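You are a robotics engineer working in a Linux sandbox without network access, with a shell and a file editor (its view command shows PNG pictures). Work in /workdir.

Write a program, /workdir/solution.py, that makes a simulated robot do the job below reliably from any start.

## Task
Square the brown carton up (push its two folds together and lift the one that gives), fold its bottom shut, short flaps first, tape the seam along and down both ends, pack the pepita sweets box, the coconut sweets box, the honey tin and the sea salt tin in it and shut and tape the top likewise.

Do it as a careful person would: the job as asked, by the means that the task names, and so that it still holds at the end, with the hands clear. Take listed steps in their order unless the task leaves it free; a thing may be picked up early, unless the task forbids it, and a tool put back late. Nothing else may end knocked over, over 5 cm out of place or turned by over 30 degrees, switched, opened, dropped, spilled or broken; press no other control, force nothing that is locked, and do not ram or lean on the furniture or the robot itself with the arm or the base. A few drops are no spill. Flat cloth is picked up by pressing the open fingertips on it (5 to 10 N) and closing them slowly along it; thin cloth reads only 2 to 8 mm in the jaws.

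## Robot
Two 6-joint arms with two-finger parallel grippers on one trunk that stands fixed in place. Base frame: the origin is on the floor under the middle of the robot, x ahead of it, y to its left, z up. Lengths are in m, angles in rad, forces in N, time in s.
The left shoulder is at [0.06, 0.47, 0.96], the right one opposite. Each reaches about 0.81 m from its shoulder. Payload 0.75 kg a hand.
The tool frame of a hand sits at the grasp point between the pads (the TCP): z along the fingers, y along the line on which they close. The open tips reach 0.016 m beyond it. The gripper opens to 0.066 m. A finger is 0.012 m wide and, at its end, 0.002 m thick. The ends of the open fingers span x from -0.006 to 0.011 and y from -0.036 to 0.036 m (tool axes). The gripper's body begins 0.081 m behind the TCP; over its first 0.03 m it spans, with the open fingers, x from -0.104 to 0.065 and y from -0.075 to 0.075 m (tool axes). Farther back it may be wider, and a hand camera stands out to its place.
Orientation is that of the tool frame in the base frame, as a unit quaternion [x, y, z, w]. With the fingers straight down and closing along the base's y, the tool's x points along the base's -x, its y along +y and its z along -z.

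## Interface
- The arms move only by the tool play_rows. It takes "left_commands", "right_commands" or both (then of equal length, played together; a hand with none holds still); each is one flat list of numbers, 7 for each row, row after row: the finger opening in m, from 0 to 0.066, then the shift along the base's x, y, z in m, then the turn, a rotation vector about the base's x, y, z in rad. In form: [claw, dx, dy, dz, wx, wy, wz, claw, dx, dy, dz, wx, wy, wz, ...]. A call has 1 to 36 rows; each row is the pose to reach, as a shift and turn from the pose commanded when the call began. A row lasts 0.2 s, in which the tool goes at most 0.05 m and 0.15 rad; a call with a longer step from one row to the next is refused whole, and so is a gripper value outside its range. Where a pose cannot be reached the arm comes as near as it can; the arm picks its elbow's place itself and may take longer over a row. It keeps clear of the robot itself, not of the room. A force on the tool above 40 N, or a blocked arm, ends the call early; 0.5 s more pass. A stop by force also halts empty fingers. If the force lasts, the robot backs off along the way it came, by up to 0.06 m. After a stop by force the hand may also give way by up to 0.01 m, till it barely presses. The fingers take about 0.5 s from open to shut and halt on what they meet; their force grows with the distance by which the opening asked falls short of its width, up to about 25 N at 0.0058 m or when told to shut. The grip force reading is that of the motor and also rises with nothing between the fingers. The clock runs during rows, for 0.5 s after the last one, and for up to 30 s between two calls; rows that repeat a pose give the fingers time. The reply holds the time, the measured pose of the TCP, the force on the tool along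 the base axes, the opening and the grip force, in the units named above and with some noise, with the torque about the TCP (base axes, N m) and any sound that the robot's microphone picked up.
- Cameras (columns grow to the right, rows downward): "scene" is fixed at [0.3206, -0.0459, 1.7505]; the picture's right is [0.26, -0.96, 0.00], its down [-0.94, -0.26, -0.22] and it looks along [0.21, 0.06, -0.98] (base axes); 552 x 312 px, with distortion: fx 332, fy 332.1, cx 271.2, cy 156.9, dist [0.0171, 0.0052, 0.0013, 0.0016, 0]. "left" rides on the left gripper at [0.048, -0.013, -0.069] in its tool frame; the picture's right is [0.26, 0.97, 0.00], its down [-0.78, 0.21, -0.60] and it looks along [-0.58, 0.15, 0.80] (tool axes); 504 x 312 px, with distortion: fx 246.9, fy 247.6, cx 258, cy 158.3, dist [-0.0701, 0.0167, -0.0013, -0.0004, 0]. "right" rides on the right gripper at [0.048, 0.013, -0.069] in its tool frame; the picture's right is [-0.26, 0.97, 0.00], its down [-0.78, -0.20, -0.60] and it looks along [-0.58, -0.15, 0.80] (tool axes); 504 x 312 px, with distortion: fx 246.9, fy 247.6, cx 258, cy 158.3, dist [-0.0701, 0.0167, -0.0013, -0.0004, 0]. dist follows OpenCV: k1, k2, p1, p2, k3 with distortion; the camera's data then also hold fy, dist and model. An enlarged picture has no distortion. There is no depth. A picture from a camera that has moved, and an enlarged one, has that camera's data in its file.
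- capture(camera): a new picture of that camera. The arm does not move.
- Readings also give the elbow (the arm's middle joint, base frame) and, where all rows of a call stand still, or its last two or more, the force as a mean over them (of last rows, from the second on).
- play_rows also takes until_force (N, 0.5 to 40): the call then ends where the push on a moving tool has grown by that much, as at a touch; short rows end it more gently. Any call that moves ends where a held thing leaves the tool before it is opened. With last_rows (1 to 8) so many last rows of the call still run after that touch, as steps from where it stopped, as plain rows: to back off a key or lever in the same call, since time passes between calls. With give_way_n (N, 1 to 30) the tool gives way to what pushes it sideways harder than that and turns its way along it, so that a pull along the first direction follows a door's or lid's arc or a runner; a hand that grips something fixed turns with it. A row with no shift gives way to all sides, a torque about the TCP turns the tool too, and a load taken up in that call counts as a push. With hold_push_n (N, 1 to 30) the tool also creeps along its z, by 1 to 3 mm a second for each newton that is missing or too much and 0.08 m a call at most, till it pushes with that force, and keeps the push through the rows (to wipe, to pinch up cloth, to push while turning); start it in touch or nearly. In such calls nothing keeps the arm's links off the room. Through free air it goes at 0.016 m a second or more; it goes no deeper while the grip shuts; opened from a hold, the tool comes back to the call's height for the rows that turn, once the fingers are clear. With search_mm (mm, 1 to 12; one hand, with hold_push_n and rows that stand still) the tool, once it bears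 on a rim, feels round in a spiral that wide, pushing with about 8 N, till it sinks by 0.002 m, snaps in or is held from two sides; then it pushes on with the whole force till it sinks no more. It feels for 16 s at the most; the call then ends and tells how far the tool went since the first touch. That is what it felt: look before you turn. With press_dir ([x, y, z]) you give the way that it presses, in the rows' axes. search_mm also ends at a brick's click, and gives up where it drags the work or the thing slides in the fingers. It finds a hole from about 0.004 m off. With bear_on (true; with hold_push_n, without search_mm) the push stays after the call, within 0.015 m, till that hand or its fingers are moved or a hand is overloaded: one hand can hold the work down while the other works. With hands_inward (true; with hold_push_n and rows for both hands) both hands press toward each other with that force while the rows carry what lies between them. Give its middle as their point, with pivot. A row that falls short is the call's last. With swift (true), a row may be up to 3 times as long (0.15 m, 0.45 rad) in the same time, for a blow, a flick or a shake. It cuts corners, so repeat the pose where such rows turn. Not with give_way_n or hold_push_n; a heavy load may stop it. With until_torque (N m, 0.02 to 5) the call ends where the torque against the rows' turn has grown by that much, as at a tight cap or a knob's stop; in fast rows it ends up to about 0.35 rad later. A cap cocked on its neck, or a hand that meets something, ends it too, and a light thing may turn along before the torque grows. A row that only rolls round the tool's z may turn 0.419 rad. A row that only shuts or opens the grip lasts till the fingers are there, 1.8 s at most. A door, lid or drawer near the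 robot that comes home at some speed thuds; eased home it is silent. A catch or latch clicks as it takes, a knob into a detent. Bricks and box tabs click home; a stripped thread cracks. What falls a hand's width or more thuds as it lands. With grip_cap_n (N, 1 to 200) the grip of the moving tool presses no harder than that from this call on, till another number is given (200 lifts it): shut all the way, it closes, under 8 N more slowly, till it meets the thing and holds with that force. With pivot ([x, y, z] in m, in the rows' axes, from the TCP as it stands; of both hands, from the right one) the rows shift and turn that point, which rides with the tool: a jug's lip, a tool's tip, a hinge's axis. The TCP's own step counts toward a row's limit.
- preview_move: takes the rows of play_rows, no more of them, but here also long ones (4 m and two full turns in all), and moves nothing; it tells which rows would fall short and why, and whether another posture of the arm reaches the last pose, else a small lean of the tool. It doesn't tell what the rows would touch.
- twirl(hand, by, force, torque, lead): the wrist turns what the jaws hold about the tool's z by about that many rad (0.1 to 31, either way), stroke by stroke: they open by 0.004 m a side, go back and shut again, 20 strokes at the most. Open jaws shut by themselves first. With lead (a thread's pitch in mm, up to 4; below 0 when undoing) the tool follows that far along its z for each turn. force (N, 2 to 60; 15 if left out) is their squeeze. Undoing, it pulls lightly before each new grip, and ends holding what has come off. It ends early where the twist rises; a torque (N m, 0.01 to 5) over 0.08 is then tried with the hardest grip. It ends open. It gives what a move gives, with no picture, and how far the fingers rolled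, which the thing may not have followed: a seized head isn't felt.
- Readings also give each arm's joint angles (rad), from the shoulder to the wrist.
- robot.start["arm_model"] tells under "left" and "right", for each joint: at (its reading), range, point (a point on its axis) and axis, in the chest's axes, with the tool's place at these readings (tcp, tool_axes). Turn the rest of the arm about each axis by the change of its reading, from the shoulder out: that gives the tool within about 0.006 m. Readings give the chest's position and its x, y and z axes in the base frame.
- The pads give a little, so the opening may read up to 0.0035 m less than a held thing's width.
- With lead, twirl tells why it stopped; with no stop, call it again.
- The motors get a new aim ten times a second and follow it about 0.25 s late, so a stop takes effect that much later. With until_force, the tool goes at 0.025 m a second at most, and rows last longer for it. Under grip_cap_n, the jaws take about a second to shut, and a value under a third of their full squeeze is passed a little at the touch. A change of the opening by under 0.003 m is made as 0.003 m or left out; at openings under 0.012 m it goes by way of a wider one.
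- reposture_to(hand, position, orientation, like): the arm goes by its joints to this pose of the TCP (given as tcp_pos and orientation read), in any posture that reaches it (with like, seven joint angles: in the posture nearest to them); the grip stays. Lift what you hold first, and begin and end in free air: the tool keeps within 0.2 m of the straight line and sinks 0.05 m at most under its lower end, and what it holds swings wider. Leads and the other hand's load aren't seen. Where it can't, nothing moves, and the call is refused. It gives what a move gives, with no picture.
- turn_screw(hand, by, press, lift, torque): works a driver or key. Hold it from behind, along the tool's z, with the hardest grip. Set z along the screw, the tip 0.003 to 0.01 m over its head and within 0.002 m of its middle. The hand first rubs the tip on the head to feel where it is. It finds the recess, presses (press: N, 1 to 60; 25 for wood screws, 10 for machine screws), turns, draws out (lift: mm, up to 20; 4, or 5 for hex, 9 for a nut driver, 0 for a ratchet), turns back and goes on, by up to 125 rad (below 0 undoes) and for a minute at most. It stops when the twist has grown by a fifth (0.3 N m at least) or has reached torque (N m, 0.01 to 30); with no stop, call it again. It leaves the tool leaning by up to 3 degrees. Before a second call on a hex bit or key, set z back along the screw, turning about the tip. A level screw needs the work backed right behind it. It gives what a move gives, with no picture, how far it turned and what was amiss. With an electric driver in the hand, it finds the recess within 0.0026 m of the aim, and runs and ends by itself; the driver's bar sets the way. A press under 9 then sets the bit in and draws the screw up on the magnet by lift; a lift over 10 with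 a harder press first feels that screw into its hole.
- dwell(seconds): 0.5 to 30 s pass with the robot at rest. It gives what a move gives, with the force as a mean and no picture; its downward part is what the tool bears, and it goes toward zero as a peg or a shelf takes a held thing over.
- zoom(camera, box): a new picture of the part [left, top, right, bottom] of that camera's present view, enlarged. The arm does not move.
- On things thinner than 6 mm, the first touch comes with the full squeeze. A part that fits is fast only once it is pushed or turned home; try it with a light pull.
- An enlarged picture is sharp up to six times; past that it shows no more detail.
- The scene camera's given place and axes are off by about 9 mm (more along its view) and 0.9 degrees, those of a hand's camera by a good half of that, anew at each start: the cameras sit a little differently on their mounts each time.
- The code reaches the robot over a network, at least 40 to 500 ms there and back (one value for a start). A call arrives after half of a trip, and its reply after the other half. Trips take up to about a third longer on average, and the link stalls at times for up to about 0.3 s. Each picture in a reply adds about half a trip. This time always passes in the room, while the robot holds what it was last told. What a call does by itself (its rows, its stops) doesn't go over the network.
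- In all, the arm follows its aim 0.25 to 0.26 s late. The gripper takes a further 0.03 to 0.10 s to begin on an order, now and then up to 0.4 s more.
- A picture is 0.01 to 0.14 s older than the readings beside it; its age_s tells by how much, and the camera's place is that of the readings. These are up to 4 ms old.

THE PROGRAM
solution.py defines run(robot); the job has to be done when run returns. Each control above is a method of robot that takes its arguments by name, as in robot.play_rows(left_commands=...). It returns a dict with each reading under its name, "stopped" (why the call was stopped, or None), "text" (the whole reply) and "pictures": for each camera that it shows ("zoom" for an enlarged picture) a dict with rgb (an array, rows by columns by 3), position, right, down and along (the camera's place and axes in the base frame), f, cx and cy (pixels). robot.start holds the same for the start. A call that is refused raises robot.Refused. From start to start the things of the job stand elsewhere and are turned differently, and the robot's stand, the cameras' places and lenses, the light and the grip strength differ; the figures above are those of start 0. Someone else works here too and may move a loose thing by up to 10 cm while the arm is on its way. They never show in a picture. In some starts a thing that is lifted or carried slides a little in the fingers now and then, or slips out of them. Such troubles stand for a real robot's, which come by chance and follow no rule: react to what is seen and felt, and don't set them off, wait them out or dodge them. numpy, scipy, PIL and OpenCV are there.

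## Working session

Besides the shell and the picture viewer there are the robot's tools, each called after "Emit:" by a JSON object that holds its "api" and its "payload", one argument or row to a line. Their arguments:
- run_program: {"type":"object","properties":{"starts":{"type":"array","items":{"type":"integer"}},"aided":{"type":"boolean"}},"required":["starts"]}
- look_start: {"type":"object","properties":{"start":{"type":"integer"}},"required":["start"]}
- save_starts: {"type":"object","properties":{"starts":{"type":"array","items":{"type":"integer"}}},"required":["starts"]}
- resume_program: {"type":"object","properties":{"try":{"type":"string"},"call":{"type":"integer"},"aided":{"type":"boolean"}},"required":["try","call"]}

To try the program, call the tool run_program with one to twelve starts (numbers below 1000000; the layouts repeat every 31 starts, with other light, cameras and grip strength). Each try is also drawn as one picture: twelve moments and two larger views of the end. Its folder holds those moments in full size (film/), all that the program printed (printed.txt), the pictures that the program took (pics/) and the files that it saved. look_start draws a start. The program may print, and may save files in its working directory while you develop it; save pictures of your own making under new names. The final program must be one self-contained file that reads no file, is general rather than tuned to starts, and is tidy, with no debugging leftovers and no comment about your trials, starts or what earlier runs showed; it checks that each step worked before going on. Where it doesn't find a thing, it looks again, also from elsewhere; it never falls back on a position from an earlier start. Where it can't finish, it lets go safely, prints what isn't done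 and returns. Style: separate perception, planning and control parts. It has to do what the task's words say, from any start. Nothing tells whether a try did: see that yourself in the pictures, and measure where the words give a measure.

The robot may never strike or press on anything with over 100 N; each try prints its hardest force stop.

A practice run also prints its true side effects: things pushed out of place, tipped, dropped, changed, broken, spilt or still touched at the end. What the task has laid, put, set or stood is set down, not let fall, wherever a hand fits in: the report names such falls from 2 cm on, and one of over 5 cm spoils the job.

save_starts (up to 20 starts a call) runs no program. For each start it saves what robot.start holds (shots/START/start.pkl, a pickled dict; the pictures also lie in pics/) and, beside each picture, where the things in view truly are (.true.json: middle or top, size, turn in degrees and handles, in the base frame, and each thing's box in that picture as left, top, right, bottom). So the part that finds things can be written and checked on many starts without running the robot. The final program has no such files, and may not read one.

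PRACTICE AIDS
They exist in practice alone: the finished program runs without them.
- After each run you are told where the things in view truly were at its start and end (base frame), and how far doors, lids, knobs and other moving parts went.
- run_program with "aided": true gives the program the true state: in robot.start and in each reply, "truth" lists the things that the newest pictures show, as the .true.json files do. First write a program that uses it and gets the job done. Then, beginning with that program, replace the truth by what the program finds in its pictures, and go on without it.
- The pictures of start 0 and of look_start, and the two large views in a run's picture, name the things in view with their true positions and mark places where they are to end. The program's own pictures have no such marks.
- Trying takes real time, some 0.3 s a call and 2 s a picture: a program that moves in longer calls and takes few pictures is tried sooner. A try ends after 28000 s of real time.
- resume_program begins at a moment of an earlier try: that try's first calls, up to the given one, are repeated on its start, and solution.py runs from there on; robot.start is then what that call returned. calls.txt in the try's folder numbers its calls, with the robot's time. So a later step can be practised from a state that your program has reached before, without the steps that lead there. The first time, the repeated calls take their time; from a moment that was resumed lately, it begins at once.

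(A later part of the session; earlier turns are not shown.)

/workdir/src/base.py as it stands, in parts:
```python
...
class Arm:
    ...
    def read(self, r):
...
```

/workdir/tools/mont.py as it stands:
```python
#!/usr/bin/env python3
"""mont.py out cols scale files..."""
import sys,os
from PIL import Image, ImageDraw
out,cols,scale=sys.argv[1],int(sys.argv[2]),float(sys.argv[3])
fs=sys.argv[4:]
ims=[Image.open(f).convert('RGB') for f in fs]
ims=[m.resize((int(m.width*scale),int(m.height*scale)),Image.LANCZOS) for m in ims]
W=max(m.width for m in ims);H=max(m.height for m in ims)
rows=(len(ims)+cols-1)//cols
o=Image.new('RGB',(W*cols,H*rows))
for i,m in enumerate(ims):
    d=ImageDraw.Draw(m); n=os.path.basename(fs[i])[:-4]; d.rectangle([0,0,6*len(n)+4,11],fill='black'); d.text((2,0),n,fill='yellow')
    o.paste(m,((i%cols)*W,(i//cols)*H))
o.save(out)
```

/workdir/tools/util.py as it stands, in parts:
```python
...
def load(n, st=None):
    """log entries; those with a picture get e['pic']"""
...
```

```bash
cd /workdir && for f in e16 e17 e22; do echo "#### $f"; cat exp/$f.py; done; cat tools/mk tools/dry tools/last tools/util.py
```

```text
#### e16

def main(rig):
    sc = rig.mem['sc']
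    t = rig.truth['inside']; c, C = np.array(t['top']), rz(math.radians(t['yaw'])); c[2] = 0.9035
    rig.mem['c'] = c, C
    R = C @ aimed(-90, 24, 90)
    if (R[:, 0] @ X) > 0: R = C @ aimed(-90, 24, -90)
    def left(a, dz=0.0):
        t = math.radians(a)
        return tipgoal(c + C @ vec(-0.05, 0.072 - 0.07 * math.sin(t) - 0.025, 0.07 * math.cos(t) + dz), R, 0.0)
    def right(a, dz=0.0, r=0.045):
        t = math.radians(a)
        return tipgoal(c + C @ vec(0.04, -0.072 + r * math.sin(t), r * math.cos(t) + dz), C @ aimed(90, 50), 0.04)
    rig.repose('left', left(36, 0.04)[0], R)
    rig.both(left(36, 0.015), right(36, 0.03))
    rig.both(left(45), right(70), step=0.008); rig.state()
    rig.both(left(55), right(90, -0.012), step=0.008); rig.state(rig.R.f)
    rig.both(left(70), right(90, -0.015), step=0.008); rig.state(rig.L.f)
    rig.both(left(90, -0.03), right(90, -0.015), step=0.008); rig.state(rig.L.f)
    rig.go('right', rig.R.gp + vec(0, -0.04, 0.08)); rig.state(rig.L.f)
    g, G, h = gunframe(rig)
    rig.mem['gun0'] = g, G, h
    gp, gR = vec(-0.045, -0.018, -0.002), ry(-0.55) @ DOWN
    p, R = g + G @ gp, G @ gR
    rig.repose('right', p + Z * 0.2, R, vec(0, 0, 1.5, 0, 1, 0))
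    rig.go('right', p + Z * 0.08, R, 0.05); rig.settle('right')
    rig.go('right', p, step=0.012); rig.settle('right')
    rig.mem['grip'] = gp, gR = gp, ry(-0.663) @ DOWN
    rig.go('right', p, G @ ry(-0.7) @ DOWN); rig.show('', ['right'])
    rig.go('right', claw=0.0, hold=3)
    rig.R.load = (0.45, gR.T @ (vec(0.02, 0, 0) - gp))
    rig.go('right', p + Z * 0.02, G @ gR, turn=0.05); rig.go('right', p + Z * 0.15, step=0.015); gs(rig)
    T = -C[:, 0]
    gun_go(rig, c + C @ vec(0.2, -0.28, 0.0), gun_R(T, 1.0))
    gun_go(rig, c + C @ vec(0.16, -0.15, -0.03), gun_R(T, 1.0))
    gun_go(rig, c + C @ vec(0.14, 0, -0.055), gun_R(T, 1.4)); gs(rig); gst(rig)
    zoom_at(rig, sc, c, 0.5)
#### e17

def main(rig):
    sc = rig.mem['sc']; c, C = rig.mem['c']; T = -C[:, 0]
    rig.R.point = rig.mem['grip'][1].T @ (ROLLER - rig.mem['grip'][0])
    def to(*gs, step=0.008):
        rig.play({'right': gun_path(rig, *[(c + C @ vec(x, -0.015, z), gun_R(T, math.radians(pitch))) for x, z, pitch in gs], step=step, turn=0.06)}); gst(rig)
    to((0.125, -0.065, 80), (0.092, -0.065, 80))
    to((0.092, -0.005, 80))
    to((0.07, -0.004, 75), (0.03, -0.005, 65))
    p = rig.L.gp.copy()
    rig.go('left', p + Z * 0.04); rig.go('left', p + C @ vec(0, 0.09, 0.04))
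    to((-0.04, -0.005, 50), (-0.095, -0.005, 25))
    rig.go('left', p + C @ vec(0.085, 0.09, 0.04)); rig.go('left', p + C @ vec(0.085, 0, 0.04)); rig.go('left', p + C @ vec(0.085, 0.005, -0.005), step=0.008)
    to((-0.11, -0.012, 25), (-0.11, -0.02, 25))
    to((-0.092, -0.02, 25))
    to((-0.092, -0.055, 25))
    for pitch in (40, 50, 60, 70):
        to((-0.095, -0.055, pitch))
    to((-0.095, -0.065, 70))
    to((-0.095, -0.075, 70))
    to((-0.15, -0.075, 60))
    rig.go('left', rig.L.gp + Z * 0.06); rig.go('left', rig.L.gp + vec(0, 0.2, 0.02))
    look(rig, 'left', vec(0.22, 0.1, 0.92), vec(0.3, -0.09, 0.86))
#### e22

def cs(rig, tag=''):
    rig.snap('scene') if 'inside' not in [t['name'].replace('brown carton ', '') for t in rig.last['truth']] else None
    T = rig.truth
    print(rig.n, tag, T['back wall']['centre'], T['back wall']['axis'], rig.L.f, rig.R.f, np.round((rig.L.p - rig.L.gp) * 1000), np.round((rig.R.p - rig.R.gp) * 1000))

def near(side, p, R, q):
    return min([v for v in ik(side, p, R) if (v > Q_LO).all() and (v < Q_HI).all()], key=lambda v: abs(v - q).sum())

def main(rig):
    sc = rig.mem['sc']; c, C = rig.mem['c']; T = -C[:, 0]
    rig.go('left', rig.L.gp + vec(0.05, 0.12, 0.05))
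    g, G, h = rig.mem['gun0']
    r0 = g + G @ ROLLER
    q1 = rig.R.gq + vec(0, -0.25, 0, 0, 0, 0)
    q3 = near('right', *gun_hand(rig, r0 + Z * 0.02, G), vec(0, 0, 1.5, 0, 0, 0))
    q2 = q3 + vec(0, -0.4, 0, 0, 0, 0)
    print(rig.R.gq, q1, q2, q3)
    rig.joints('right', q1, q2); gs(rig); rig.show('', ['right'])
    rig.joints('right', q3); gs(rig)
    gun_go(rig, r0 - Z * 0.002, step=0.006); gs(rig)
    rig.R.load = None
    rig.go('right', claw=0.05, hold=2); gs(rig)
    rig.joints('right', q2); gs(rig)
    rig.snap('scene')
    t = rig.truth['inside']; c, C = np.array(t['top']), rz(math.radians(t['yaw'])); c[2] = 0.9035 - 0.065
    def hands(c, gap, turn, pitch=8):
        return tipgoal(c + C @ vec(0, 0.0738 + gap, 0), C @ aimed(-90, 8, 180), 0.0), tipgoal(c + C @ vec(0, -0.0738 - gap, 0), C @ aimed(90, pitch, SG * turn), OPEN)
    SG = 1
    for s, k in zip(SIDES, (0, 1)):
        q = branch(s, [hands(c + Z * 0.08, 0.04, 0)[k]] + [hands(c + Z * 0.05, 0, a)[k] for a in range(0, 181, 10)], rig.arm[s].q); print(q)
        rig.repose(s, *hands(c + Z * 0.08, 0.04, 0)[k][:2], q)
    rig.both(*hands(c, 0.025, 0)); rig.settle(*SIDES); cs(rig)
    o = -0.014
    rig.both(*hands(c, o, 0), step=0.006); cs(rig)
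    rig.both(*hands(c + Z * 0.065, o, 0, 0), step=0.012); cs(rig)
    for a in (60, 120, 180):
        rig.both(*hands(c + Z * 0.065, o, a, 0)); cs(rig, a)
    c1 = vec(0.45, -0.12, 0.795)
    rig.both(*hands(c1 + Z * 0.03, o, 180), step=0.012); cs(rig)
    rig.both(*hands(c1 - Z * 0.002, o, 180), step=0.008); cs(rig)
    rig.both(*hands(c1, 0.03, 180), step=0.008); cs(rig)
    rig.both(*hands(c1 + Z * 0.12, 0.05, 180)); rig.state()
    zoom_at(rig, sc, c1, 0.6)
#!/usr/bin/env python3
"""mk exp.py [lib.py ...] [run:call]  -> solution.py"""
import sys, glob, pickle, base64, zlib, py_compile, os
os.chdir('/workdir')
files = [a for a in sys.argv[1:] if a.endswith('.py')]
res = [a for a in sys.argv[1:] if ':' in a]
head = 'RESUME = None\n'
if res:
    run, n = res[0].split(':')
    d = glob.glob('runs/%03d_*' % int(run))[0]
    e = [e for e in pickle.load(open(d + '/log.pkl', 'rb')) if e['n'] == int(n)][0]
    blob = base64.b64encode(zlib.compress(pickle.dumps({k: e[k] for k in ('mem', 'alltruth', 'cmd', 'n')})))
    head = 'import pickle, base64, zlib\nRESUME = pickle.loads(zlib.decompress(base64.b64decode(%r)))\n' % blob
open('solution.py', 'w').write(head + ''.join(open(f).read() for f in ['src/base.py'] + files[1:] + files[:1]))
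py_compile.compile('solution.py', doraise=True)
#!/usr/bin/env python3
"""dry START | dry run:call  -- run solution.py on a kinematic mock (catches reach/python errors)"""
import sys, pickle, runpy, os, io, contextlib, signal
signal.alarm(200)
exec(open('/workdir/tools/util.py').read())
a = sys.argv[1]
class Mock:
    class Refused(Exception): pass
    def __init__(s):
        if ':' in a:
            run_, n = map(int, a.split(':'))
            log = load(run_); e = [e for e in log if e['n'] == n][0]
            st = int(rundir(run_).split('start')[-1])
            s.r = dict(e['rd']); s.r['truth'] = list(e['alltruth'].values()) if 'alltruth' in e else []
        else:
            st = int(a)
        s0 = pickle.load(open('/workdir/shots/%d/start.pkl' % (st if os.path.exists('/workdir/shots/%d' % st) else 0), 'rb'))
        if ':' not in a:
            s.r = dict(s0); s.r['truth'] = json.load(open('/workdir/shots/%d/pics/000_scene.true.json' % st))['things']
        s.pics = s0['pictures']; s.r['pictures'] = s.pics; s.r['stopped'] = None
        s.start = dict(s.r); s.t = 0; s.n = 0
        s.c = {k: (np.array(s.r[k + '_tcp_pos']), Rot.from_quat(s.r[k + '_orientation']).as_matrix()) for k in SIDES}
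        if ':' in a and 'cmd' in e: s.c = {k: e['cmd'][k][1:3] for k in SIDES}
    def put(s, k, p, R, like=None):
        q0 = np.delete(s.r[k + '_joint angles'] if like is None else like, 2)
        qs = ik(k, p, R)
        if not qs: print('MOCK unreachable command', k, p, file=sys.stderr); return
        q = min(qs, key=lambda v: abs(v - q0).sum()); q = q + sag(k, q)
        p2, R2 = fk(k, q)[:2]
        s.r[k + '_tcp_pos'], s.r[k + '_orientation'], s.r[k + '_joint angles'] = p2, Rot.from_matrix(R2).as_quat(), np.insert(q, 2, 0)
    def out(s, **p):
        s.n += 1
        return {**s.r, 'pictures': p}
    def play_rows(s, **kw):
        for k in SIDES:
            if k + '_commands' in kw:
                rows = np.reshape(kw[k + '_commands'], (-1, 7)); p0, R0 = s.c[k]; prev = np.zeros(7); m = 3 if kw.get('swift') else 1
                for r in rows:
                    if np.linalg.norm((r - prev)[1:4]) > 0.05 * m or np.linalg.norm(logr(rotv(r[4:]) @ rotv(prev[4:]).T)) > 0.15 * m: print('MOCK long row in call', s.n + 1, k, r - prev, file=sys.stderr)
                    prev = r; s.c[k] = p0 + r[1:4], rotv(r[4:]) @ R0; s.put(k, *s.c[k]); s.r[k + '_grip_width'] = r[0]
        s.t += 0.5 + 0.2 * len(rows)
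        return s.out()
    def reposture_to(s, hand, position, orientation, like=None):
        s.c[hand] = np.array(position), Rot.from_quat(orientation).as_matrix(); s.put(hand, *s.c[hand], like); s.t += 2; return s.out()
    def dwell(s, seconds): s.t += seconds; return s.out()
    def capture(s, camera): s.t += 1; return s.out(**{camera: s.pics[camera]})
    def zoom(s, camera, box): s.t += 1; return s.out(zoom=s.pics[camera])
os.makedirs('/tmp/dry', exist_ok=True); os.chdir('/tmp/dry')
m = Mock()
with contextlib.redirect_stdout(sys.stdout if len(sys.argv) > 2 else io.StringIO()):
    runpy.run_path('/workdir/solution.py')['run'](m)
print('dry ok: %d calls, %.0f s' % (m.n, m.t))
#!/bin/bash
# last [cols scale [from]]: montage of newest run's pictures
cd /workdir; d=$(ls -d runs/* | tail -1); tools/mont.py /tmp/a.png ${1:-3} ${2:-1} $(ls $d/pics/*.png | grep -v 000_ | tail -n ${3:-12}); echo $d; date
import glob, json, pickle, os
RESUME=None
exec(open('/workdir/src/base.py').read())
def rundir(n, st=None): return glob.glob('/workdir/runs/%03d_%s' % (n, '*' if st is None else 'start%d' % st))[0]
def load(n, st=None):
    """log entries; those with a picture get e['pic']"""
    d = rundir(n, st)
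    log = pickle.load(open(d + '/log.pkl', 'rb'))
    files = [f for f in sorted(glob.glob(d + '/pics/*.png'), key=lambda f: int(os.path.basename(f).split('_')[0])) if '/000_' not in f]
    es = [e for e in log[1:] if e['cams']]
    files = files[len(files) - len(es):] if len(files) >= len(es) else files
    rd = log[0]
    for e in log:
        if 'left_tcp_pos' in e: rd = e
        e['rd'] = rd
    for e, f in zip(es, files):
        e['pic'] = dict(list(e['cams'].values())[0]); e['file'] = f
        e['pic']['rgb'] = cv2.imread(f)[:, :, ::-1].copy()
    return log
def pose(e, s):
    return np.array(e['rd'][s + '_tcp_pos']), Rot.from_quat(e['rd'][s + '_orientation']).as_matrix()
def ortho(pic, o, u, v, ur, vr, res=0.0004, grid=0.01):
    """resample the picture on a plane, with a grid"""
    U, V = np.meshgrid(np.arange(ur[0], ur[1], res), np.arange(vr[1], vr[0], -res))
    uv = project(pic, o + U.reshape(-1, 1) * u + V.reshape(-1, 1) * v).astype(np.float32)
    im = cv2.remap(pic['rgb'], uv[:, 0].reshape(U.shape), uv[:, 1].reshape(U.shape), cv2.INTER_CUBIC)
    im = np.clip(255 * (im / 255.) ** 0.65, 0, 255).astype(np.uint8)
    if grid:
        g = im.copy()
        for k in range(math.ceil(ur[0] / grid), int(ur[1] / grid) + 1):
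            x = int(round((k * grid - ur[0]) / res)); cv2.line(g, (x, 0), (x, im.shape[0]), (255, 0, 0) if k % 5 == 0 else (0, 255, 255))
            if k % 2 == 0: cv2.putText(im, '%d' % round(k * grid * 1000), (x - 8, 10), 0, 0.33, (255, 255, 0))
        for k in range(math.ceil(vr[0] / grid), int(vr[1] / grid) + 1):
            y = int(round((vr[1] - k * grid) / res)); cv2.line(g, (0, y), (im.shape[1], y), (255, 0, 0) if k % 5 == 0 else (0, 255, 255))
            if k % 2 == 0: cv2.putText(im, '%d' % round(k * grid * 1000), (0, y + 3), 0, 0.33, (255, 255, 0))
        im = cv2.addWeighted(im, 0.75, g, 0.25, 0)
    return im
def save(path, *ims, axis=1):
    n = max(i.shape[1 - axis] for i in ims)
    ims = [np.pad(i, [(0, n - i.shape[0]) if axis == 1 else (0, 4), (0, 4) if axis == 1 else (0, n - i.shape[1]), (0, 0)]) for i in ims]
    cv2.imwrite(path, np.concatenate(ims, axis)[:, :, ::-1])
```

```bash
cd /workdir && cat tools/ba.py tools/fit.py && python3 -c "
import json
d=json.load(open('shots/3/pics/000_scene.true.json'))
for t in d['things']: print(t)
"
```

```text
import sys, time
exec(open('/workdir/tools/util.py').read())
from scipy.sparse.csgraph import connected_components
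from scipy import sparse
def axes(p): 
    R = np.column_stack([p['right'], p['down'], p['along']]); u, _, v = np.linalg.svd(R); return u @ v
def feats(pic, mask):
    g = cv2.cvtColor(pic['rgb'], cv2.COLOR_RGB2GRAY)
    g = (255 * (g / 255.) ** 0.7).astype(np.uint8)
    k, d = cv2.SIFT_create(1200, contrastThreshold=0.02, enable_precise_upscale=True).detectAndCompute(g, mask)
    uv = np.array([x.pt for x in k])
    K = np.array([[pic['f'], 0, pic['cx']], [0, pic.get('fy', pic['f']), pic['cy']], [0, 0, 1]])
    xy = cv2.undistortPoints(uv[:, None] + OFF, K, np.array(pic.get('dist', [0.] * 5), float))[:, 0]
    return xy, np.sqrt(d / d.sum(1, keepdims=True))
OFF = 0.0
def tracks(views):
    base = np.cumsum([0] + [len(v['xy']) for v in views]); links = []
    for i, a in enumerate(views):
        for j, b in enumerate(views[:i]):
            S = a['d'] @ b['d'].T
            m = S.argmax(1); top = np.partition(S, -2, axis=1)[:, -2:]
            ok = (S.argmax(0)[m] == np.arange(len(m))) & (1 - top[:, 1] < 0.64 * (1 - top[:, 0]))
            ia = np.nonzero(ok)[0]; ib = m[ia]
            if len(ia) < 12: continue
            ra = np.c_[a['xy'][ia], np.ones(len(ia))] @ a['R'].T; rb = np.c_[b['xy'][ib], np.ones(len(ia))] @ b['R'].T
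            ra /= np.linalg.norm(ra, axis=1)[:, None]; rb /= np.linalg.norm(rb, axis=1)[:, None]
            t = b['p'] - a['p']
            if np.linalg.norm(t) < 0.01: continue
            ok = np.abs(np.cross(ra, rb) @ unit(t)) < 0.15
            ia, ib = ia[ok], ib[ok]
            if len(ia) < 12: continue
            E, inl = cv2.findEssentialMat(a['xy'][ia], b['xy'][ib], np.eye(3), cv2.USAC_MAGSAC, 0.999, 0.005)
            if inl is None or inl.sum() < 12: continue
            inl = inl[:, 0] > 0
            links.append(np.c_[ia[inl] + base[i], ib[inl] + base[j]])
    cam = np.repeat(np.arange(len(views)), np.diff(base)); xy = np.vstack([v['xy'] for v in views])
    lab = np.arange(base[-1]); members = {}
    for i, j in np.vstack(sorted(links, key=len, reverse=True)):
        a, b = lab[i], lab[j]
        if a == b: continue
        A, B = members.get(a, {cam[i]: i}), members.get(b, {cam[j]: j})
        if A.keys() & B.keys(): continue
        lab[list(B.values())] = a; members[a] = {**A, **B}
    ok = np.bincount(lab)[lab] >= 3
    return cam[ok], np.unique(lab[ok], return_inverse=True)[1], xy[ok]
def skew(v):
    S = np.zeros(v.shape + (3,)); S[..., 0, 1], S[..., 0, 2], S[..., 1, 2] = -v[..., 2], v[..., 1], -v[..., 0]
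    return S - np.swapaxes(S, -1, -2)
def adjust(poses, sigma, cam, pt, xy, f, scales=(20, 20, 10, 10, 5, 3, 2, 1, 1, .7, .7, .7, .7, .7, .7), th=None, P=None):
    th = np.zeros(len(sigma)) if th is None else th.copy(); n = pt.max() + 1
    for it, sc in enumerate(scales):
        p, R = poses(th)
        D = np.zeros((len(p), 6, len(th)))
        for k in range(len(th)):
            t2 = th.copy(); t2[k] += 1e-5; p2, R2 = poses(t2)
            M = R2 @ R.transpose(0, 2, 1)
            D[:, :3, k] = (p2 - p) / 1e-5; D[:, 3:, k] = np.c_[M[:, 2, 1], M[:, 0, 2], M[:, 1, 0]] / 1e-5
        if P is None:
            r = np.einsum('nij,nj->ni', R[cam], np.c_[xy, np.ones(len(xy))]); r /= np.linalg.norm(r, axis=1)[:, None]
            A = np.eye(3) * 1.002 - r[:, :, None] * r[:, None]; H = np.zeros((n, 3, 3)); g = np.zeros((n, 3))
            np.add.at(H, pt, A); np.add.at(g, pt, np.einsum('nij,nj->ni', A, p[cam] + r))
            P = np.linalg.solve(H, g[..., None])[..., 0]
        d = P[pt] - p[cam]; c = np.einsum('nji,nj->ni', R[cam], d); z = np.maximum(c[:, 2], 0.05)
        e = (c[:, :2] / z[:, None] - xy) * f[cam, None]; en = np.linalg.norm(e, axis=1)
        w = (c[:, 2] > 0.05) / np.sqrt(1 + (en / sc) ** 2) / (1 + (en / sc / 3) ** 2) / sc
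        Jc = np.zeros((len(z), 2, 3)); Jc[:, 0, 0] = Jc[:, 1, 1] = 1 / z; Jc[:, :, 2] = -c[:, :2] / z[:, None] ** 2
        Jp = Jc @ R[cam].transpose(0, 2, 1) * (w * f[cam])[:, None, None]; ew = e * w[:, None]
        Jv = np.concatenate([-Jp, Jp @ skew(d)], 2)
        m = len(z)
        A = sparse.bsr_matrix((Jv, cam, np.arange(m + 1)), shape=(2 * m, 6 * len(p))).tocsr()
        B = sparse.bsr_matrix((Jp, pt, np.arange(m + 1)), shape=(2 * m, 3 * n)).tocsr()
        H = np.tile(np.eye(3) * 1.0, (n, 1, 1)); np.add.at(H, pt, Jp.transpose(0, 2, 1) @ Jp)
        Hi = sparse.bsr_matrix((np.linalg.inv(H), np.arange(n), np.arange(n + 1))).tocsr()
        W = A.T @ B; gb = B.T @ ew.ravel(); D = D.reshape(-1, len(th))
        S = D.T @ ((A.T @ A - W @ Hi @ W.T) @ D) + np.diag(sigma ** -2.)
        step = -np.linalg.solve(S, D.T @ (A.T @ ew.ravel() - W @ (Hi @ gb)) + th / sigma ** 2)
        th = th + step; P = P - (Hi @ (gb + W.T @ (D @ step))).reshape(-1, 3)
    return th, P, en, np.linalg.inv(S)
def getviews(run, st):
    log = [e for e in load(run, st) if 'pic' in e]; views = []
    masks = {}
    for s in SIDES:
        G = np.array([e['pic']['rgb'].max(2) for e in log if e['kw']['camera'] == s])
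        C = np.array([np.ptp(e['pic']['rgb'].astype(int), axis=2) for e in log if e['kw']['camera'] == s])
        masks[s] = cv2.erode(((np.median(G, 0) > 85) | (np.median(C, 0) > 22)).astype(np.uint8) * 255, np.ones((9, 9)))
    masks['scene'] = None
    for e in log:
        s = e['kw']['camera']
        xy, d = feats(e['pic'], masks[s])
        v = dict(side=s, xy=xy, d=d, p=np.array(e['pic']['position']), R=axes(e['pic']), f=e['pic']['f'], file=e['file'], pic=e['pic'])
        if s != 'scene':
            v['q'] = np.delete(e['rd'][s + '_joint angles'], 2); v['tp'], v['tR'] = pose(e, s); v['h'] = e['cmd'][s][6]
        views.append(v)
    return views
if __name__ == '__main__':
    st = int(sys.argv[1]); t0 = time.time()
    views = getviews(46, st)
    cam, pt, xy = tracks(views); print(len(cam), pt.max(), time.time() - t0)
    p0, R0, f = [np.array([v[k] for v in views]) for k in 'pRf']
    idx = np.cumsum([v['side'] != 'scene' for v in views])
    def poses(th):
        t = th.reshape(-1, 6)[idx]; return p0 + t[:, :3], Rot.from_rotvec(t[:, 3:]).as_matrix() @ R0
    th, P, en, cov = adjust(poses, np.tile([0.01] * 3 + [0.05] * 3, idx.max() + 1), cam, pt, xy, f)
    print(np.percentile(en, [25, 50, 75, 90]), time.time() - t0)
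    p, R = poses(th)
    for i, v in enumerate(views):
        v['bp'], v['bR'], v['n'], v['sd'] = p[i], R[i], ((cam == i) & (en < 1)).sum(), np.sqrt(np.diag(cov).reshape(-1, 6)[idx[i], :3].sum()); del v['d']
    pickle.dump((views, cam, pt, xy, P, en), open('/tmp/ba%d.pkl' % st, 'wb'))
    if len(sys.argv) > 2:
      for v in views[4:]:
        print(v['side'][0], v['n'], '%.1f' % (v['sd'] * 1e3), np.round(v.get('q', 0), 1), np.round((v['bp'] - v['p']) * 1e3), np.round(np.degrees(v.get('tR', np.eye(3)).T @ logr(v['bR'] @ v['R'].T)), 1))
import sys
exec(open('/workdir/tools/util.py').read())
def design(v, parts):
    s, q = v['side'], v['q']
    P, A, p, R = chain(s, q); c = v['p']
    J = np.vstack([np.cross(A, c - P).T, A.T])
    g = sag(s, q) / SAG
    def rigid(o, B=np.eye(3)): return np.block([[B, np.cross(B.T, c - o).T], [np.zeros((3, 3)), B]])
    blocks = dict(off=(J, .05), eye=(rigid(c, R), vec(.004, .004, .004, .007, .007, .007)), grav=(J * g, .05), back=(J * v['h'], .02), gsign=(J * np.tanh(g / 0.05), .02), gain=(J * (q - [0.4, 0, 1.7, 0, 1.2, 0]), .03), base=(rigid(SHOULDER[s]), .02),
        sin=(np.c_[J * np.sin(q), J * np.cos(q)], .02), sin2=(np.c_[J * np.sin(2*q), J * np.cos(2*q)], .02))
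    return np.hstack([blocks[k][0] * blocks[k][1] for k in parts]), np.concatenate([np.ones(blocks[k][0].shape[1]) * blocks[k][1] for k in parts])
for parts in [a.split(',') for a in sys.argv[1:] if a != 'v']:
  for st in (3, 2, 9, 12):
    V = [v for v in pickle.load(open('/tmp/ba%d.pkl' % st, 'rb'))[0] if v['side'] != 'scene' and v['n'] > 70]
    rows, ys = [], []
    for v in V:
        B, sg = design(v, parts); z = B * 0
        G = np.block([[np.eye(3), np.cross(np.eye(3), v['p'] - vec(.3, 0, 1)).T, (v['p'] - vec(.3, 0, 1))[:, None]], [np.zeros((3, 3)), np.eye(3), np.zeros((3, 1))]]) * 0.1
        rows.append(np.hstack([B, z, G] if v['side'] == 'left' else [z, B, G])); ys.append(np.r_[v['bp'] - v['p'], logr(v['bR'] @ v['R'].T)])
    w = np.tile([1 / .001] * 3 + [1 / .002] * 3, len(V)); A = np.vstack(rows) * w[:, None]; y = np.concatenate(ys) * w
    H = np.linalg.inv(A.T @ A + np.eye(A.shape[1])); x = H @ A.T @ y
    r = ((y - A @ x) / w).reshape(-1, 6)
    print(parts, st, len(V), 'pos mm %.2f rot deg %.3f' % (np.median(np.linalg.norm(r[:, :3], axis=1)) * 1e3, np.degrees(np.median(np.linalg.norm(r[:, 3:], axis=1)))))
    if 'v' in sys.argv:
        n = len(sg)
        for k in (0, 1): print('   ', ' | '.join(str(np.round(u * 1e3).astype(int)) for u in (x[k * n:(k + 1) * n] * sg).reshape(-1, 6)))
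    if os.environ.get('RES') == str(st):
        for v, e in zip(V, r): print(v['side'][0], v['n'], np.round(v['q'], 1), np.round(sag(v['side'], v['q'])[1:5] / SAG[1:5], 1), np.round(e[:3] * 1e3), np.round(e[3:] * 1e3))
{'name': 'brown carton', 'centre': [0.478, -0.071, 0.732], 'size': [0.2, 0.101, 0.004], 'yaw': -83.0, 'tilt': 0, 'foot_top_z': [0.73, 0.733]}
{'name': 'pepita sweets box', 'centre': [0.519, 0.236, 0.753], 'size': [0.085, 0.048, 0.03], 'yaw': 77.0, 'tilt': 0, 'foot_top_z': [0.738, 0.768], 'box': [209, 116, 242, 145]}
{'name': 'brown carton inside', 'top': [0.434, -0.077, 0.803], 'size': [0.188, 0.128], 'yaw': -83.0}
{'name': 'coconut sweets box', 'centre': [0.63, 0.325, 0.758], 'size': [0.075, 0.05, 0.04], 'yaw': 85.0, 'tilt': 0, 'foot_top_z': [0.738, 0.778], 'box': [196, 74, 227, 101]}
{'name': 'honey tin', 'centre': [0.614, 0.221, 0.759], 'size': [0.054, 0.054, 0.042], 'yaw': 81.0, 'tilt': 0, 'foot_top_z': [0.738, 0.78], 'box': [232, 93, 250, 114]}
{'name': 'sea salt tin', 'centre': [0.535, 0.339, 0.759], 'size': [0.054, 0.054, 0.042], 'yaw': 81.0, 'tilt': 0, 'foot_top_z': [0.738, 0.78], 'box': [188, 104, 206, 124]}
{'name': 'brown carton front bottom flap', 'centre': [0.392, -0.082, 0.732], 'handles': [[0.361, -0.053, 0.732]], 'moves': 'turns', 'axis': [-0.12, 0.99, 0.0], 'pivot': [0.428, -0.078, 0.732], 'now': 0.0, 'shut_open': [90.0, 0.0], 'box': [275, 208, 322, 220]}
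{'name': 'brown carton back bottom flap', 'centre': [0.409, -0.221, 0.741], 'handles': [[0.386, -0.256, 0.741]], 'moves': 'turns', 'axis': [0.12, -0.99, 0.0], 'pivot': [0.445, -0.216, 0.741], 'now': 0.0, 'shut_open': [90.0, 0.0], 'box': [321, 199, 366, 230]}
{'name': 'brown carton left bottom flap', 'centre': [0.392, -0.052, 0.738], 'handles': [[0.368, -0.077, 0.739]], 'moves': 'turns', 'axis': [0.12, -0.99, 0.03], 'pivot': [0.428, -0.047, 0.738], 'now': 0.0, 'shut_open': [90.0, 0.0], 'box': [276, 185, 321, 218]}
{'name': 'brown carton back wall', 'centre': [0.495, -0.21, 0.741], 'moves': 'turns', 'axis': [-0.99, -0.12, 0.0], 'pivot': [0.507, -0.309, 0.739], 'now': 178.0, 'shut_open': [90.0, 0.0], 'box': [328, 164, 396, 207]}
{'name': 'brown carton left wall', 'centre': [0.474, -0.041, 0.738], 'moves': 'turns', 'axis': [-0.99, -0.12, 0.0], 'pivot': [0.483, -0.111, 0.739], 'now': 2.0, 'shut_open': [90.0, 0.0], 'box': [279, 155, 331, 194]}
{'name': 'brown carton left top flap', 'centre': [0.556, -0.031, 0.738], 'handles': [[0.583, -0.028, 0.738]], 'moves': 'turns', 'axis': [-0.12, 0.99, -0.03], 'pivot': [0.521, -0.036, 0.738], 'now': 0.0, 'shut_open': [90.0, 0.0], 'box': [287, 134, 335, 165]}
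{'name': 'brown carton front top flap', 'centre': [0.564, -0.061, 0.732], 'handles': [[0.591, -0.057, 0.732]], 'moves': 'turns', 'axis': [0.12, -0.99, 0.0], 'pivot': [0.528, -0.065, 0.732], 'now': 0.0, 'shut_open': [90.0, 0.0], 'box': [292, 133, 336, 164]}
{'name': 'brown carton back top flap', 'centre': [0.581, -0.2, 0.741], 'handles': [[0.608, -0.196, 0.741]], 'moves': 'turns', 'axis': [-0.12, 0.99, 0.0], 'pivot': [0.545, -0.204, 0.741], 'now': 0.0, 'shut_open': [90.0, 0.0], 'box': [332, 142, 399, 178]}
{'name': 'parts board', 'centre': [0.574, 0.278, 0.734], 'size': [0.21, 0.2, 0.008], 'yaw': 81.0, 'tilt': 0, 'foot_top_z': [0.73, 0.738], 'box': [186, 70, 265, 155]}
{'name': 'red tape gun', 'centre': [0.572, -0.459, 0.759], 'size': [0.307, 0.125, 0.058], 'yaw': 6.0, 'tilt': 0, 'foot_top_z': [0.73, 0.788], 'handles': [[0.481, -0.487, 0.759]], 'box': [426, 144, 485, 247]}
```

```bash
cd /workdir && tools/mont.py /tmp/a.png 3 1 $(for i in 0 1 2 3 4 5 6 7 8 9 10 11; do echo shots/$i/pics/000_scene.png; done)
```

```text
(no output)
```

View /tmp/a.png

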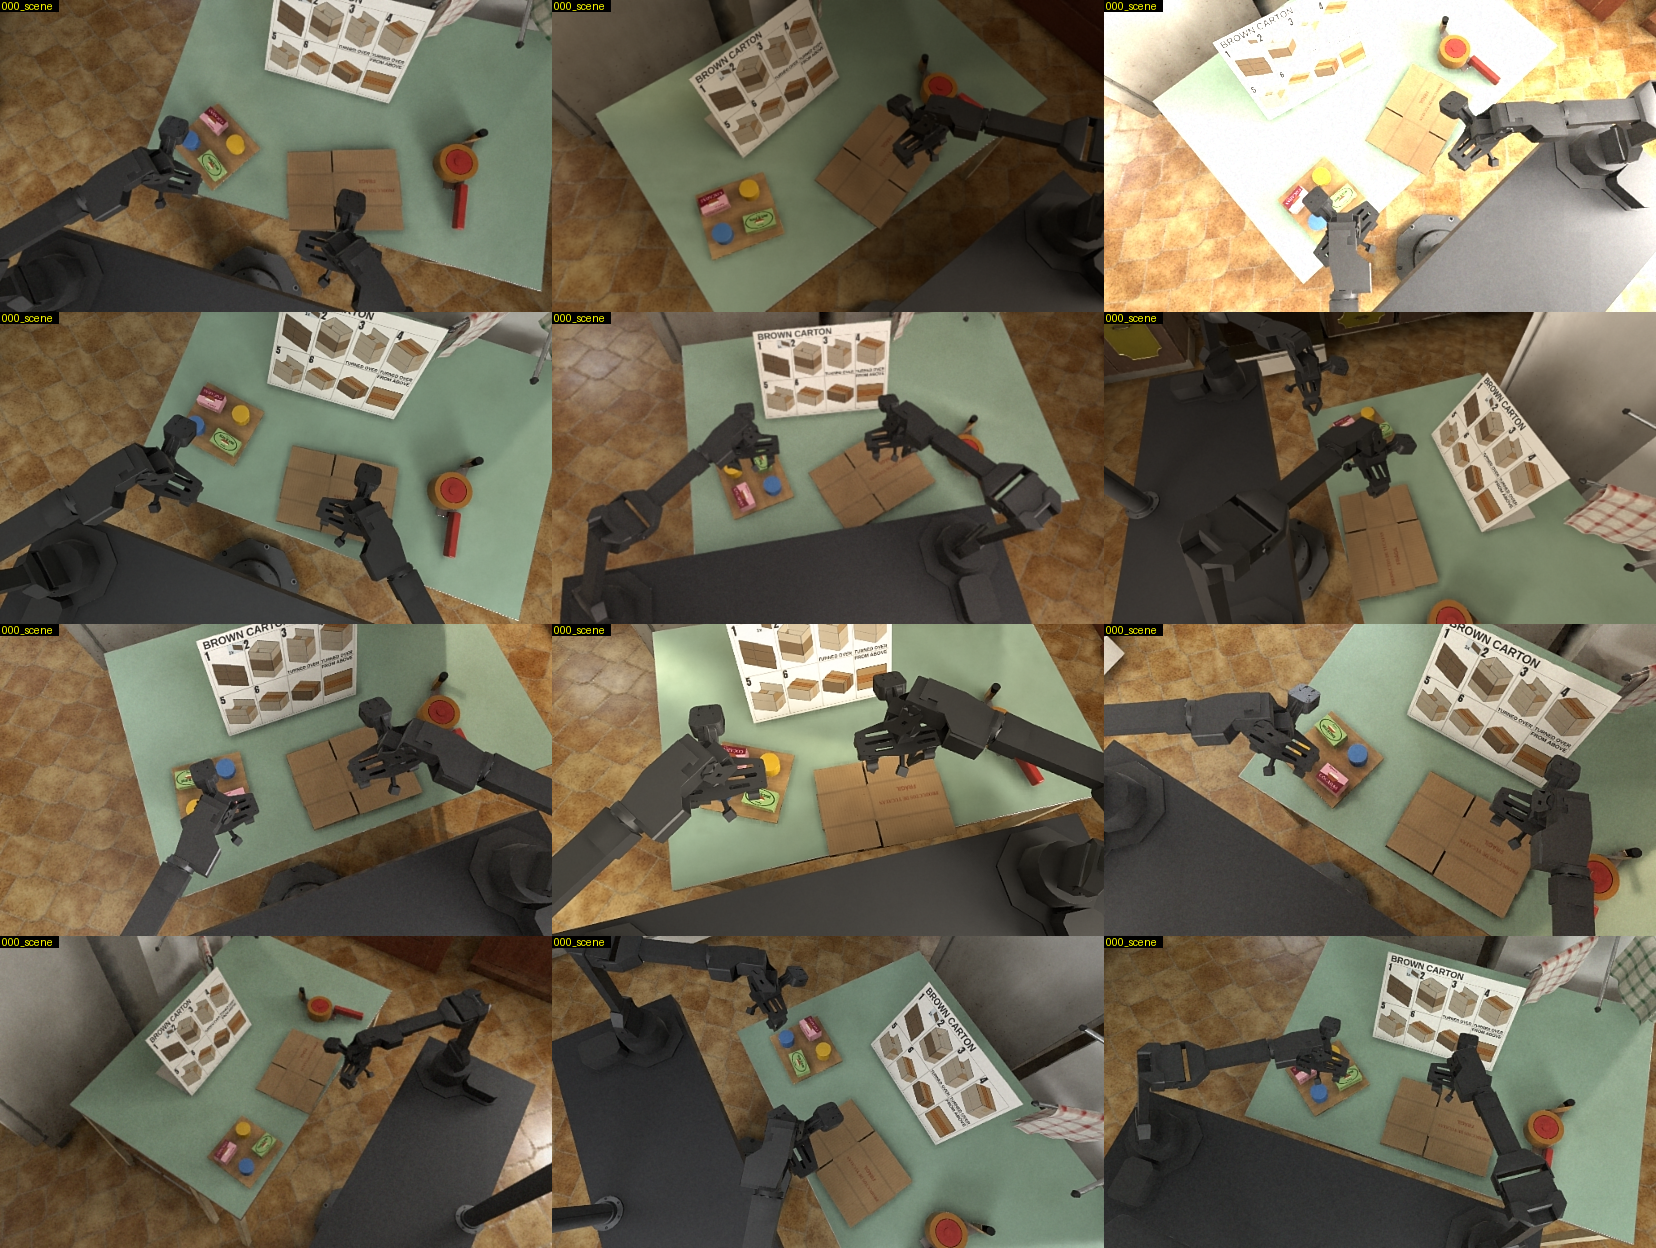

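```bash
cd /workdir && mkdir -p part && cat > part/0_geometry.py <<'EOF'
"""Square up a flat carton, tape its bottom shut, pack four things in it and tape its top shut.

The file has five parts: geometry and the robot's model, perception, planning, control and the job.
Lengths are in m, forces in N, joint angles in rad and all other angles in degrees. A pose is a
4 x 4 matrix in the base frame, a path is an array of poses, and a hand's pose is that of the point
between its fingertips.
"""
import itertools
import math

import cv2
import numpy as np
from scipy import sparse
from scipy.spatial.transform import Rotation

# ======================================================================================================
# Geometry and the robot's model
# ======================================================================================================

X, Y, Z = np.eye(3)


def vec(*values):
    return np.array(values, float)


def length(v):
    return np.linalg.norm(v, axis=-1)


def unit(v):
    return v / (length(v)[..., None] + 1e-12)


def wrapped(angle, period=360):
    return (angle + period / 2) % period - period / 2


def shift(x=0.0, y=0.0, z=0.0):
    pose = np.zeros(np.broadcast(x, y, z).shape + (4, 4)) + np.eye(4)
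    pose[..., 0, 3], pose[..., 1, 3], pose[..., 2, 3] = x, y, z
    return pose


def at(point):
    return shift(*np.moveaxis(np.asarray(point, float), -1, 0))


def _about(i, j, angle):
    pose = np.zeros(np.shape(angle) + (4, 4)) + np.eye(4)
    cos, sin = np.cos(np.radians(angle)), np.sin(np.radians(angle))
    pose[..., i, i], pose[..., j, j], pose[..., j, i], pose[..., i, j] = cos, cos, sin, -sin
    return pose


def about_x(angle):
    return _about(1, 2, angle)


def about_y(angle):
    return _about(2, 0, angle)


def about_z(angle):
    return _about(0, 1, angle)


def turned(rotation_vector):
    pose = np.zeros(np.shape(rotation_vector)[:-1] + (4, 4)) + np.eye(4)
    pose[..., :3, :3] = Rotation.from_rotvec(rotation_vector).as_matrix()
    return pose


def place_of(pose):
    return pose[..., :3, 3]


def turn_of(pose):
    return Rotation.from_matrix(pose[..., :3, :3]).as_rotvec()


def yaw_of(pose):
    return math.degrees(math.atan2(pose[1, 0], pose[0, 0]))


def inverse(pose):
    return np.linalg.inv(pose)


def moved(pose, points):
    """The points (n x 3) as each of the poses places them."""
    return np.asarray(points) @ np.swapaxes(pose[..., :3, :3], -1, -2) + pose[..., None, :3, 3]


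def aimed(azimuth, pitch, roll=0.0):
    """A hand that points to the azimuth and down by the pitch; unrolled, its camera is underneath."""
    return about_z(azimuth) @ about_y(90 + np.asarray(pitch)) @ about_z(roll)


def filled_in(paths, step, turn):
    """Paths of equal length with poses put in, so that no step is over `step` m or `turn` degrees."""
    paths = [np.asarray(path) for path in paths]
    shifts = [np.diff(place_of(path), axis=0) for path in paths]
    turns = [turn_of(path[1:] @ inverse(path[:-1])) for path in paths]
    counts = np.maximum(length(np.array(shifts)) / step, np.degrees(length(np.array(turns))) / turn)
    counts = np.maximum(np.ceil(counts.max(axis=0) - 1e-6), 1).astype(int)
    leg = np.repeat(np.arange(len(counts)), counts)
    part = np.concatenate([np.arange(1, n + 1) / n for n in counts])[:, None]
    result = []
    for path, along, around in zip(paths, shifts, turns):
        poses = turned(around[leg] * part) @ path[leg]
        poses[:, :3, 3] = place_of(path[leg]) + along[leg] * part
        result.append(np.concatenate([path[:1], poses]))
    return result


OPEN = 0.066
FINGERTIPS = shift(0.002, 0, 0.016)
JOINT_LOW = vec(-3.054, -1.815, 0.35, -3.054, -1.833, -3.054)
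JOINT_HIGH = vec(3.054, 1.222, 2.9, 3.054, 2.199, 3.054)
JOINT_GIVE = vec(14, 2.6, 2.85, 12.4, 7.3, 10) * 1e-3      # rad per N m
JOINT_DRAG = vec(5, 10.3, 7, 3.2, 2.5, 5) * 1e-3           # rad by which friction holds a joint back
LINK_MASSES = ((1, 0.8, (0.042, 0, 0.21)), (2, 0.75, (0, 0, 0.18)), (6, 0.8, (-0.02, 0, -0.121)))


class Kinematics:
    """One arm's geometry, with the errors of its mount and of its joints' zeros."""

    UPPER_ARM = shift(0.0595, 0, 0.3)
    FOREARM = shift(0, 0, 0.3)
    HAND = shift(0, 0, 0.1998) @ FINGERTIPS

    def __init__(self, side, errors=np.zeros(12)):
        self.mirror = -1.0 if side == 'left' else 1.0
        self.signs = vec(self.mirror, 1, 1, self.mirror, 1, self.mirror)
        self.zeros = errors[:6]
        self.mount = at(vec(0.06, -0.47 * self.mirror, 0.96) + errors[6:9]) @ turned(errors[9:12])

    def links(self, q):
        """The poses of the six joints and of the hand."""
        a = np.moveaxis(np.degrees((q + self.zeros) * self.signs), -1, 0)
        steps = (self.mount @ about_z(a[0]), about_y(a[1]), self.UPPER_ARM @ about_y(a[2]),
                 self.FOREARM @ about_z(a[3]), about_y(a[4]), about_z(a[5]), self.HAND)
        return list(itertools.accumulate(steps, np.matmul))

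    def hand(self, q):
        return self.links(q)[6]

    def postures(self, hand):
        """The two sets of joint angles that reach each pose; not numbers where it is out of reach."""
        wrist = inverse(self.mount) @ hand @ inverse(self.HAND)
        x, y, z = np.moveaxis(place_of(wrist), -1, 0)
        upper, fore, kink = math.hypot(0.0595, 0.3), 0.3, math.atan2(0.0595, 0.3)
        cos = (x * x + y * y + z * z - upper ** 2 - fore ** 2) / (2 * upper * fore)
        bend = np.arccos(np.where(np.abs(cos) <= 1, cos, np.nan))
        waist = np.arctan2(y, x)
        lean = np.arctan2(np.hypot(x, y), z) - np.arctan2(fore * np.sin(bend), upper + fore * cos)
        rest = about_y(-np.degrees(lean + bend)) @ about_z(-np.degrees(waist)) @ wrist
        both = [np.stack([waist, lean - kink, bend + kink,
                          np.arctan2(k * rest[..., 1, 2], k * rest[..., 0, 2]),
                          k * np.arccos(np.clip(rest[..., 2, 2], -1, 1)),
                          np.arctan2(k * rest[..., 2, 1], -k * rest[..., 2, 0])], -1) for k in (1, -1)]
        return np.array(both) * self.signs - self.zeros

    def torques(self, links, link, point, force):
        """What a force at a point of one link does to the joints."""
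        joints = np.stack(links[:6], -3)
        axes = np.stack([joints[..., i, :3, k] for i, k in enumerate((2, 1, 1, 2, 1, 2))], -2)
        levers = moved(links[link], [point]) - place_of(joints)
        moments = np.cross(levers, np.asarray(force)[..., None, :])
        return (moments * axes).sum(-1) * self.signs * (np.arange(6) <= link)

    def balls(self, q, opening, carried=()):
        """Centres and radii of balls that cover the arm, and what it carries, at each posture."""
        fingers = [(x, side * (opening / 2 + y), z, r) for side in (-1, 1) for x, y, z, r in (
            (0, 0.002, -0.006, 0.006), (-0.001, 0.005, -0.021, 0.010),
            (-0.002, 0.009, -0.043, 0.017), (-0.002, 0.01, -0.071, 0.025))]
        rail = [(-0.017, y, -0.101, 0.027) for y in (-0.055, -0.02, 0.02, 0.055)]
        body = [(-0.057, 0, -0.136, 0.03), (-0.092, 0, -0.131, 0.032), (0.046, 0.013 * self.mirror, -0.086, 0.02),
                (0, 0, -0.14, 0.04), (0, 0, -0.18, 0.04), (0, 0, -0.216, 0.042)]
        upper_arm = [(0, 0, z, 0.055) for z in (0.05, 0.13, 0.21, 0.29)]
        forearm = [(0, 0, 0, 0.06)] + [(0, 0, z, 0.042) for z in (0.07, 0.13, 0.19, 0.25)]
        links = self.links(q)
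        groups = [(links[1], np.array(upper_arm)), (links[2], np.array(forearm)),
                  (links[6], np.array(fingers + rail + body + list(carried)))]
        return (np.concatenate([moved(pose, group[:, :3]) for pose, group in groups], -2),
                np.concatenate([group[:, 3] for _, group in groups]))


EOF
cat > /tmp/t.py <<'EOF'
import pickle
exec(open('/workdir/part/0_geometry.py').read())
np.set_printoptions(precision=4, suppress=True, linewidth=200)
# can the commanded pose be recovered from the readings?
for run in ('046_start2','046_start9','045_start3','042_start3','034_start3'):
    log=pickle.load(open('/workdir/runs/%s/log.pkl'%run,'rb'))
    for s in ('left','right'):
        K=Kinematics(s); E=[]
        for e in log[3:]:
            if 'left_tcp_pos' not in e or 'cmd' not in e: continue
            q=np.delete(e[s+'_joint angles'],2); L=K.links(q)
            g=sum(K.torques(L,k,p,-Z*9.81*m) for k,m,p in LINK_MASSES)
            ax=np.array([L[i][:3,k] for i,k in enumerate((2,1,1,2,1,2))])*K.signs[:,None]
            t=K.torques(L,6,(-0.002,0,-0.016),e[s+'_wrist_force'])+ax@e[s+'_ft_torque']
            T=K.hand(q-(g+t)*JOINT_GIVE)@inverse(FINGERTIPS)
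            E.append(np.r_[place_of(T)-e['cmd'][s][1], Rotation.from_matrix(T[:3,:3]@e['cmd'][s][2].T).as_rotvec()])
            assert min(np.abs(K.postures(L[6])-q).max(1))<1e-6 or q[2]<0.2
        E=np.array(E); print(run,s,len(E),np.percentile(length(E[:,:3]),[50,90])*1e3,np.percentile(length(E[:,3:]),[50,90])*1e3)
EOF
python3 /tmp/t.py
```

```text
046_start2 left 70 [14.465  19.0583] [25.0256 35.1053]
046_start2 right 70 [ 9.8492 15.7134] [23.7175 33.2615]
046_start9 left 71 [14.3771 21.2253] [28.3199 41.0397]
046_start9 right 71 [ 8.2832 22.7373] [23.9846 43.1662]
045_start3 left 16 [ 5.2693 14.9531] [11.0453 33.2672]
045_start3 right 16 [ 6.1153 10.1981] [15.396  29.7691]
042_start3 left 21 [15.066  18.0832] [23.6506 29.0345]
042_start3 right 21 [5.4919 7.3644] [12.6923 22.3477]
034_start3 left 45 [ 4.2793 10.496 ] [ 9.7834 19.8722]
034_start3 right 45 [ 6.4673 18.6024] [16.6706 38.821 ]
```

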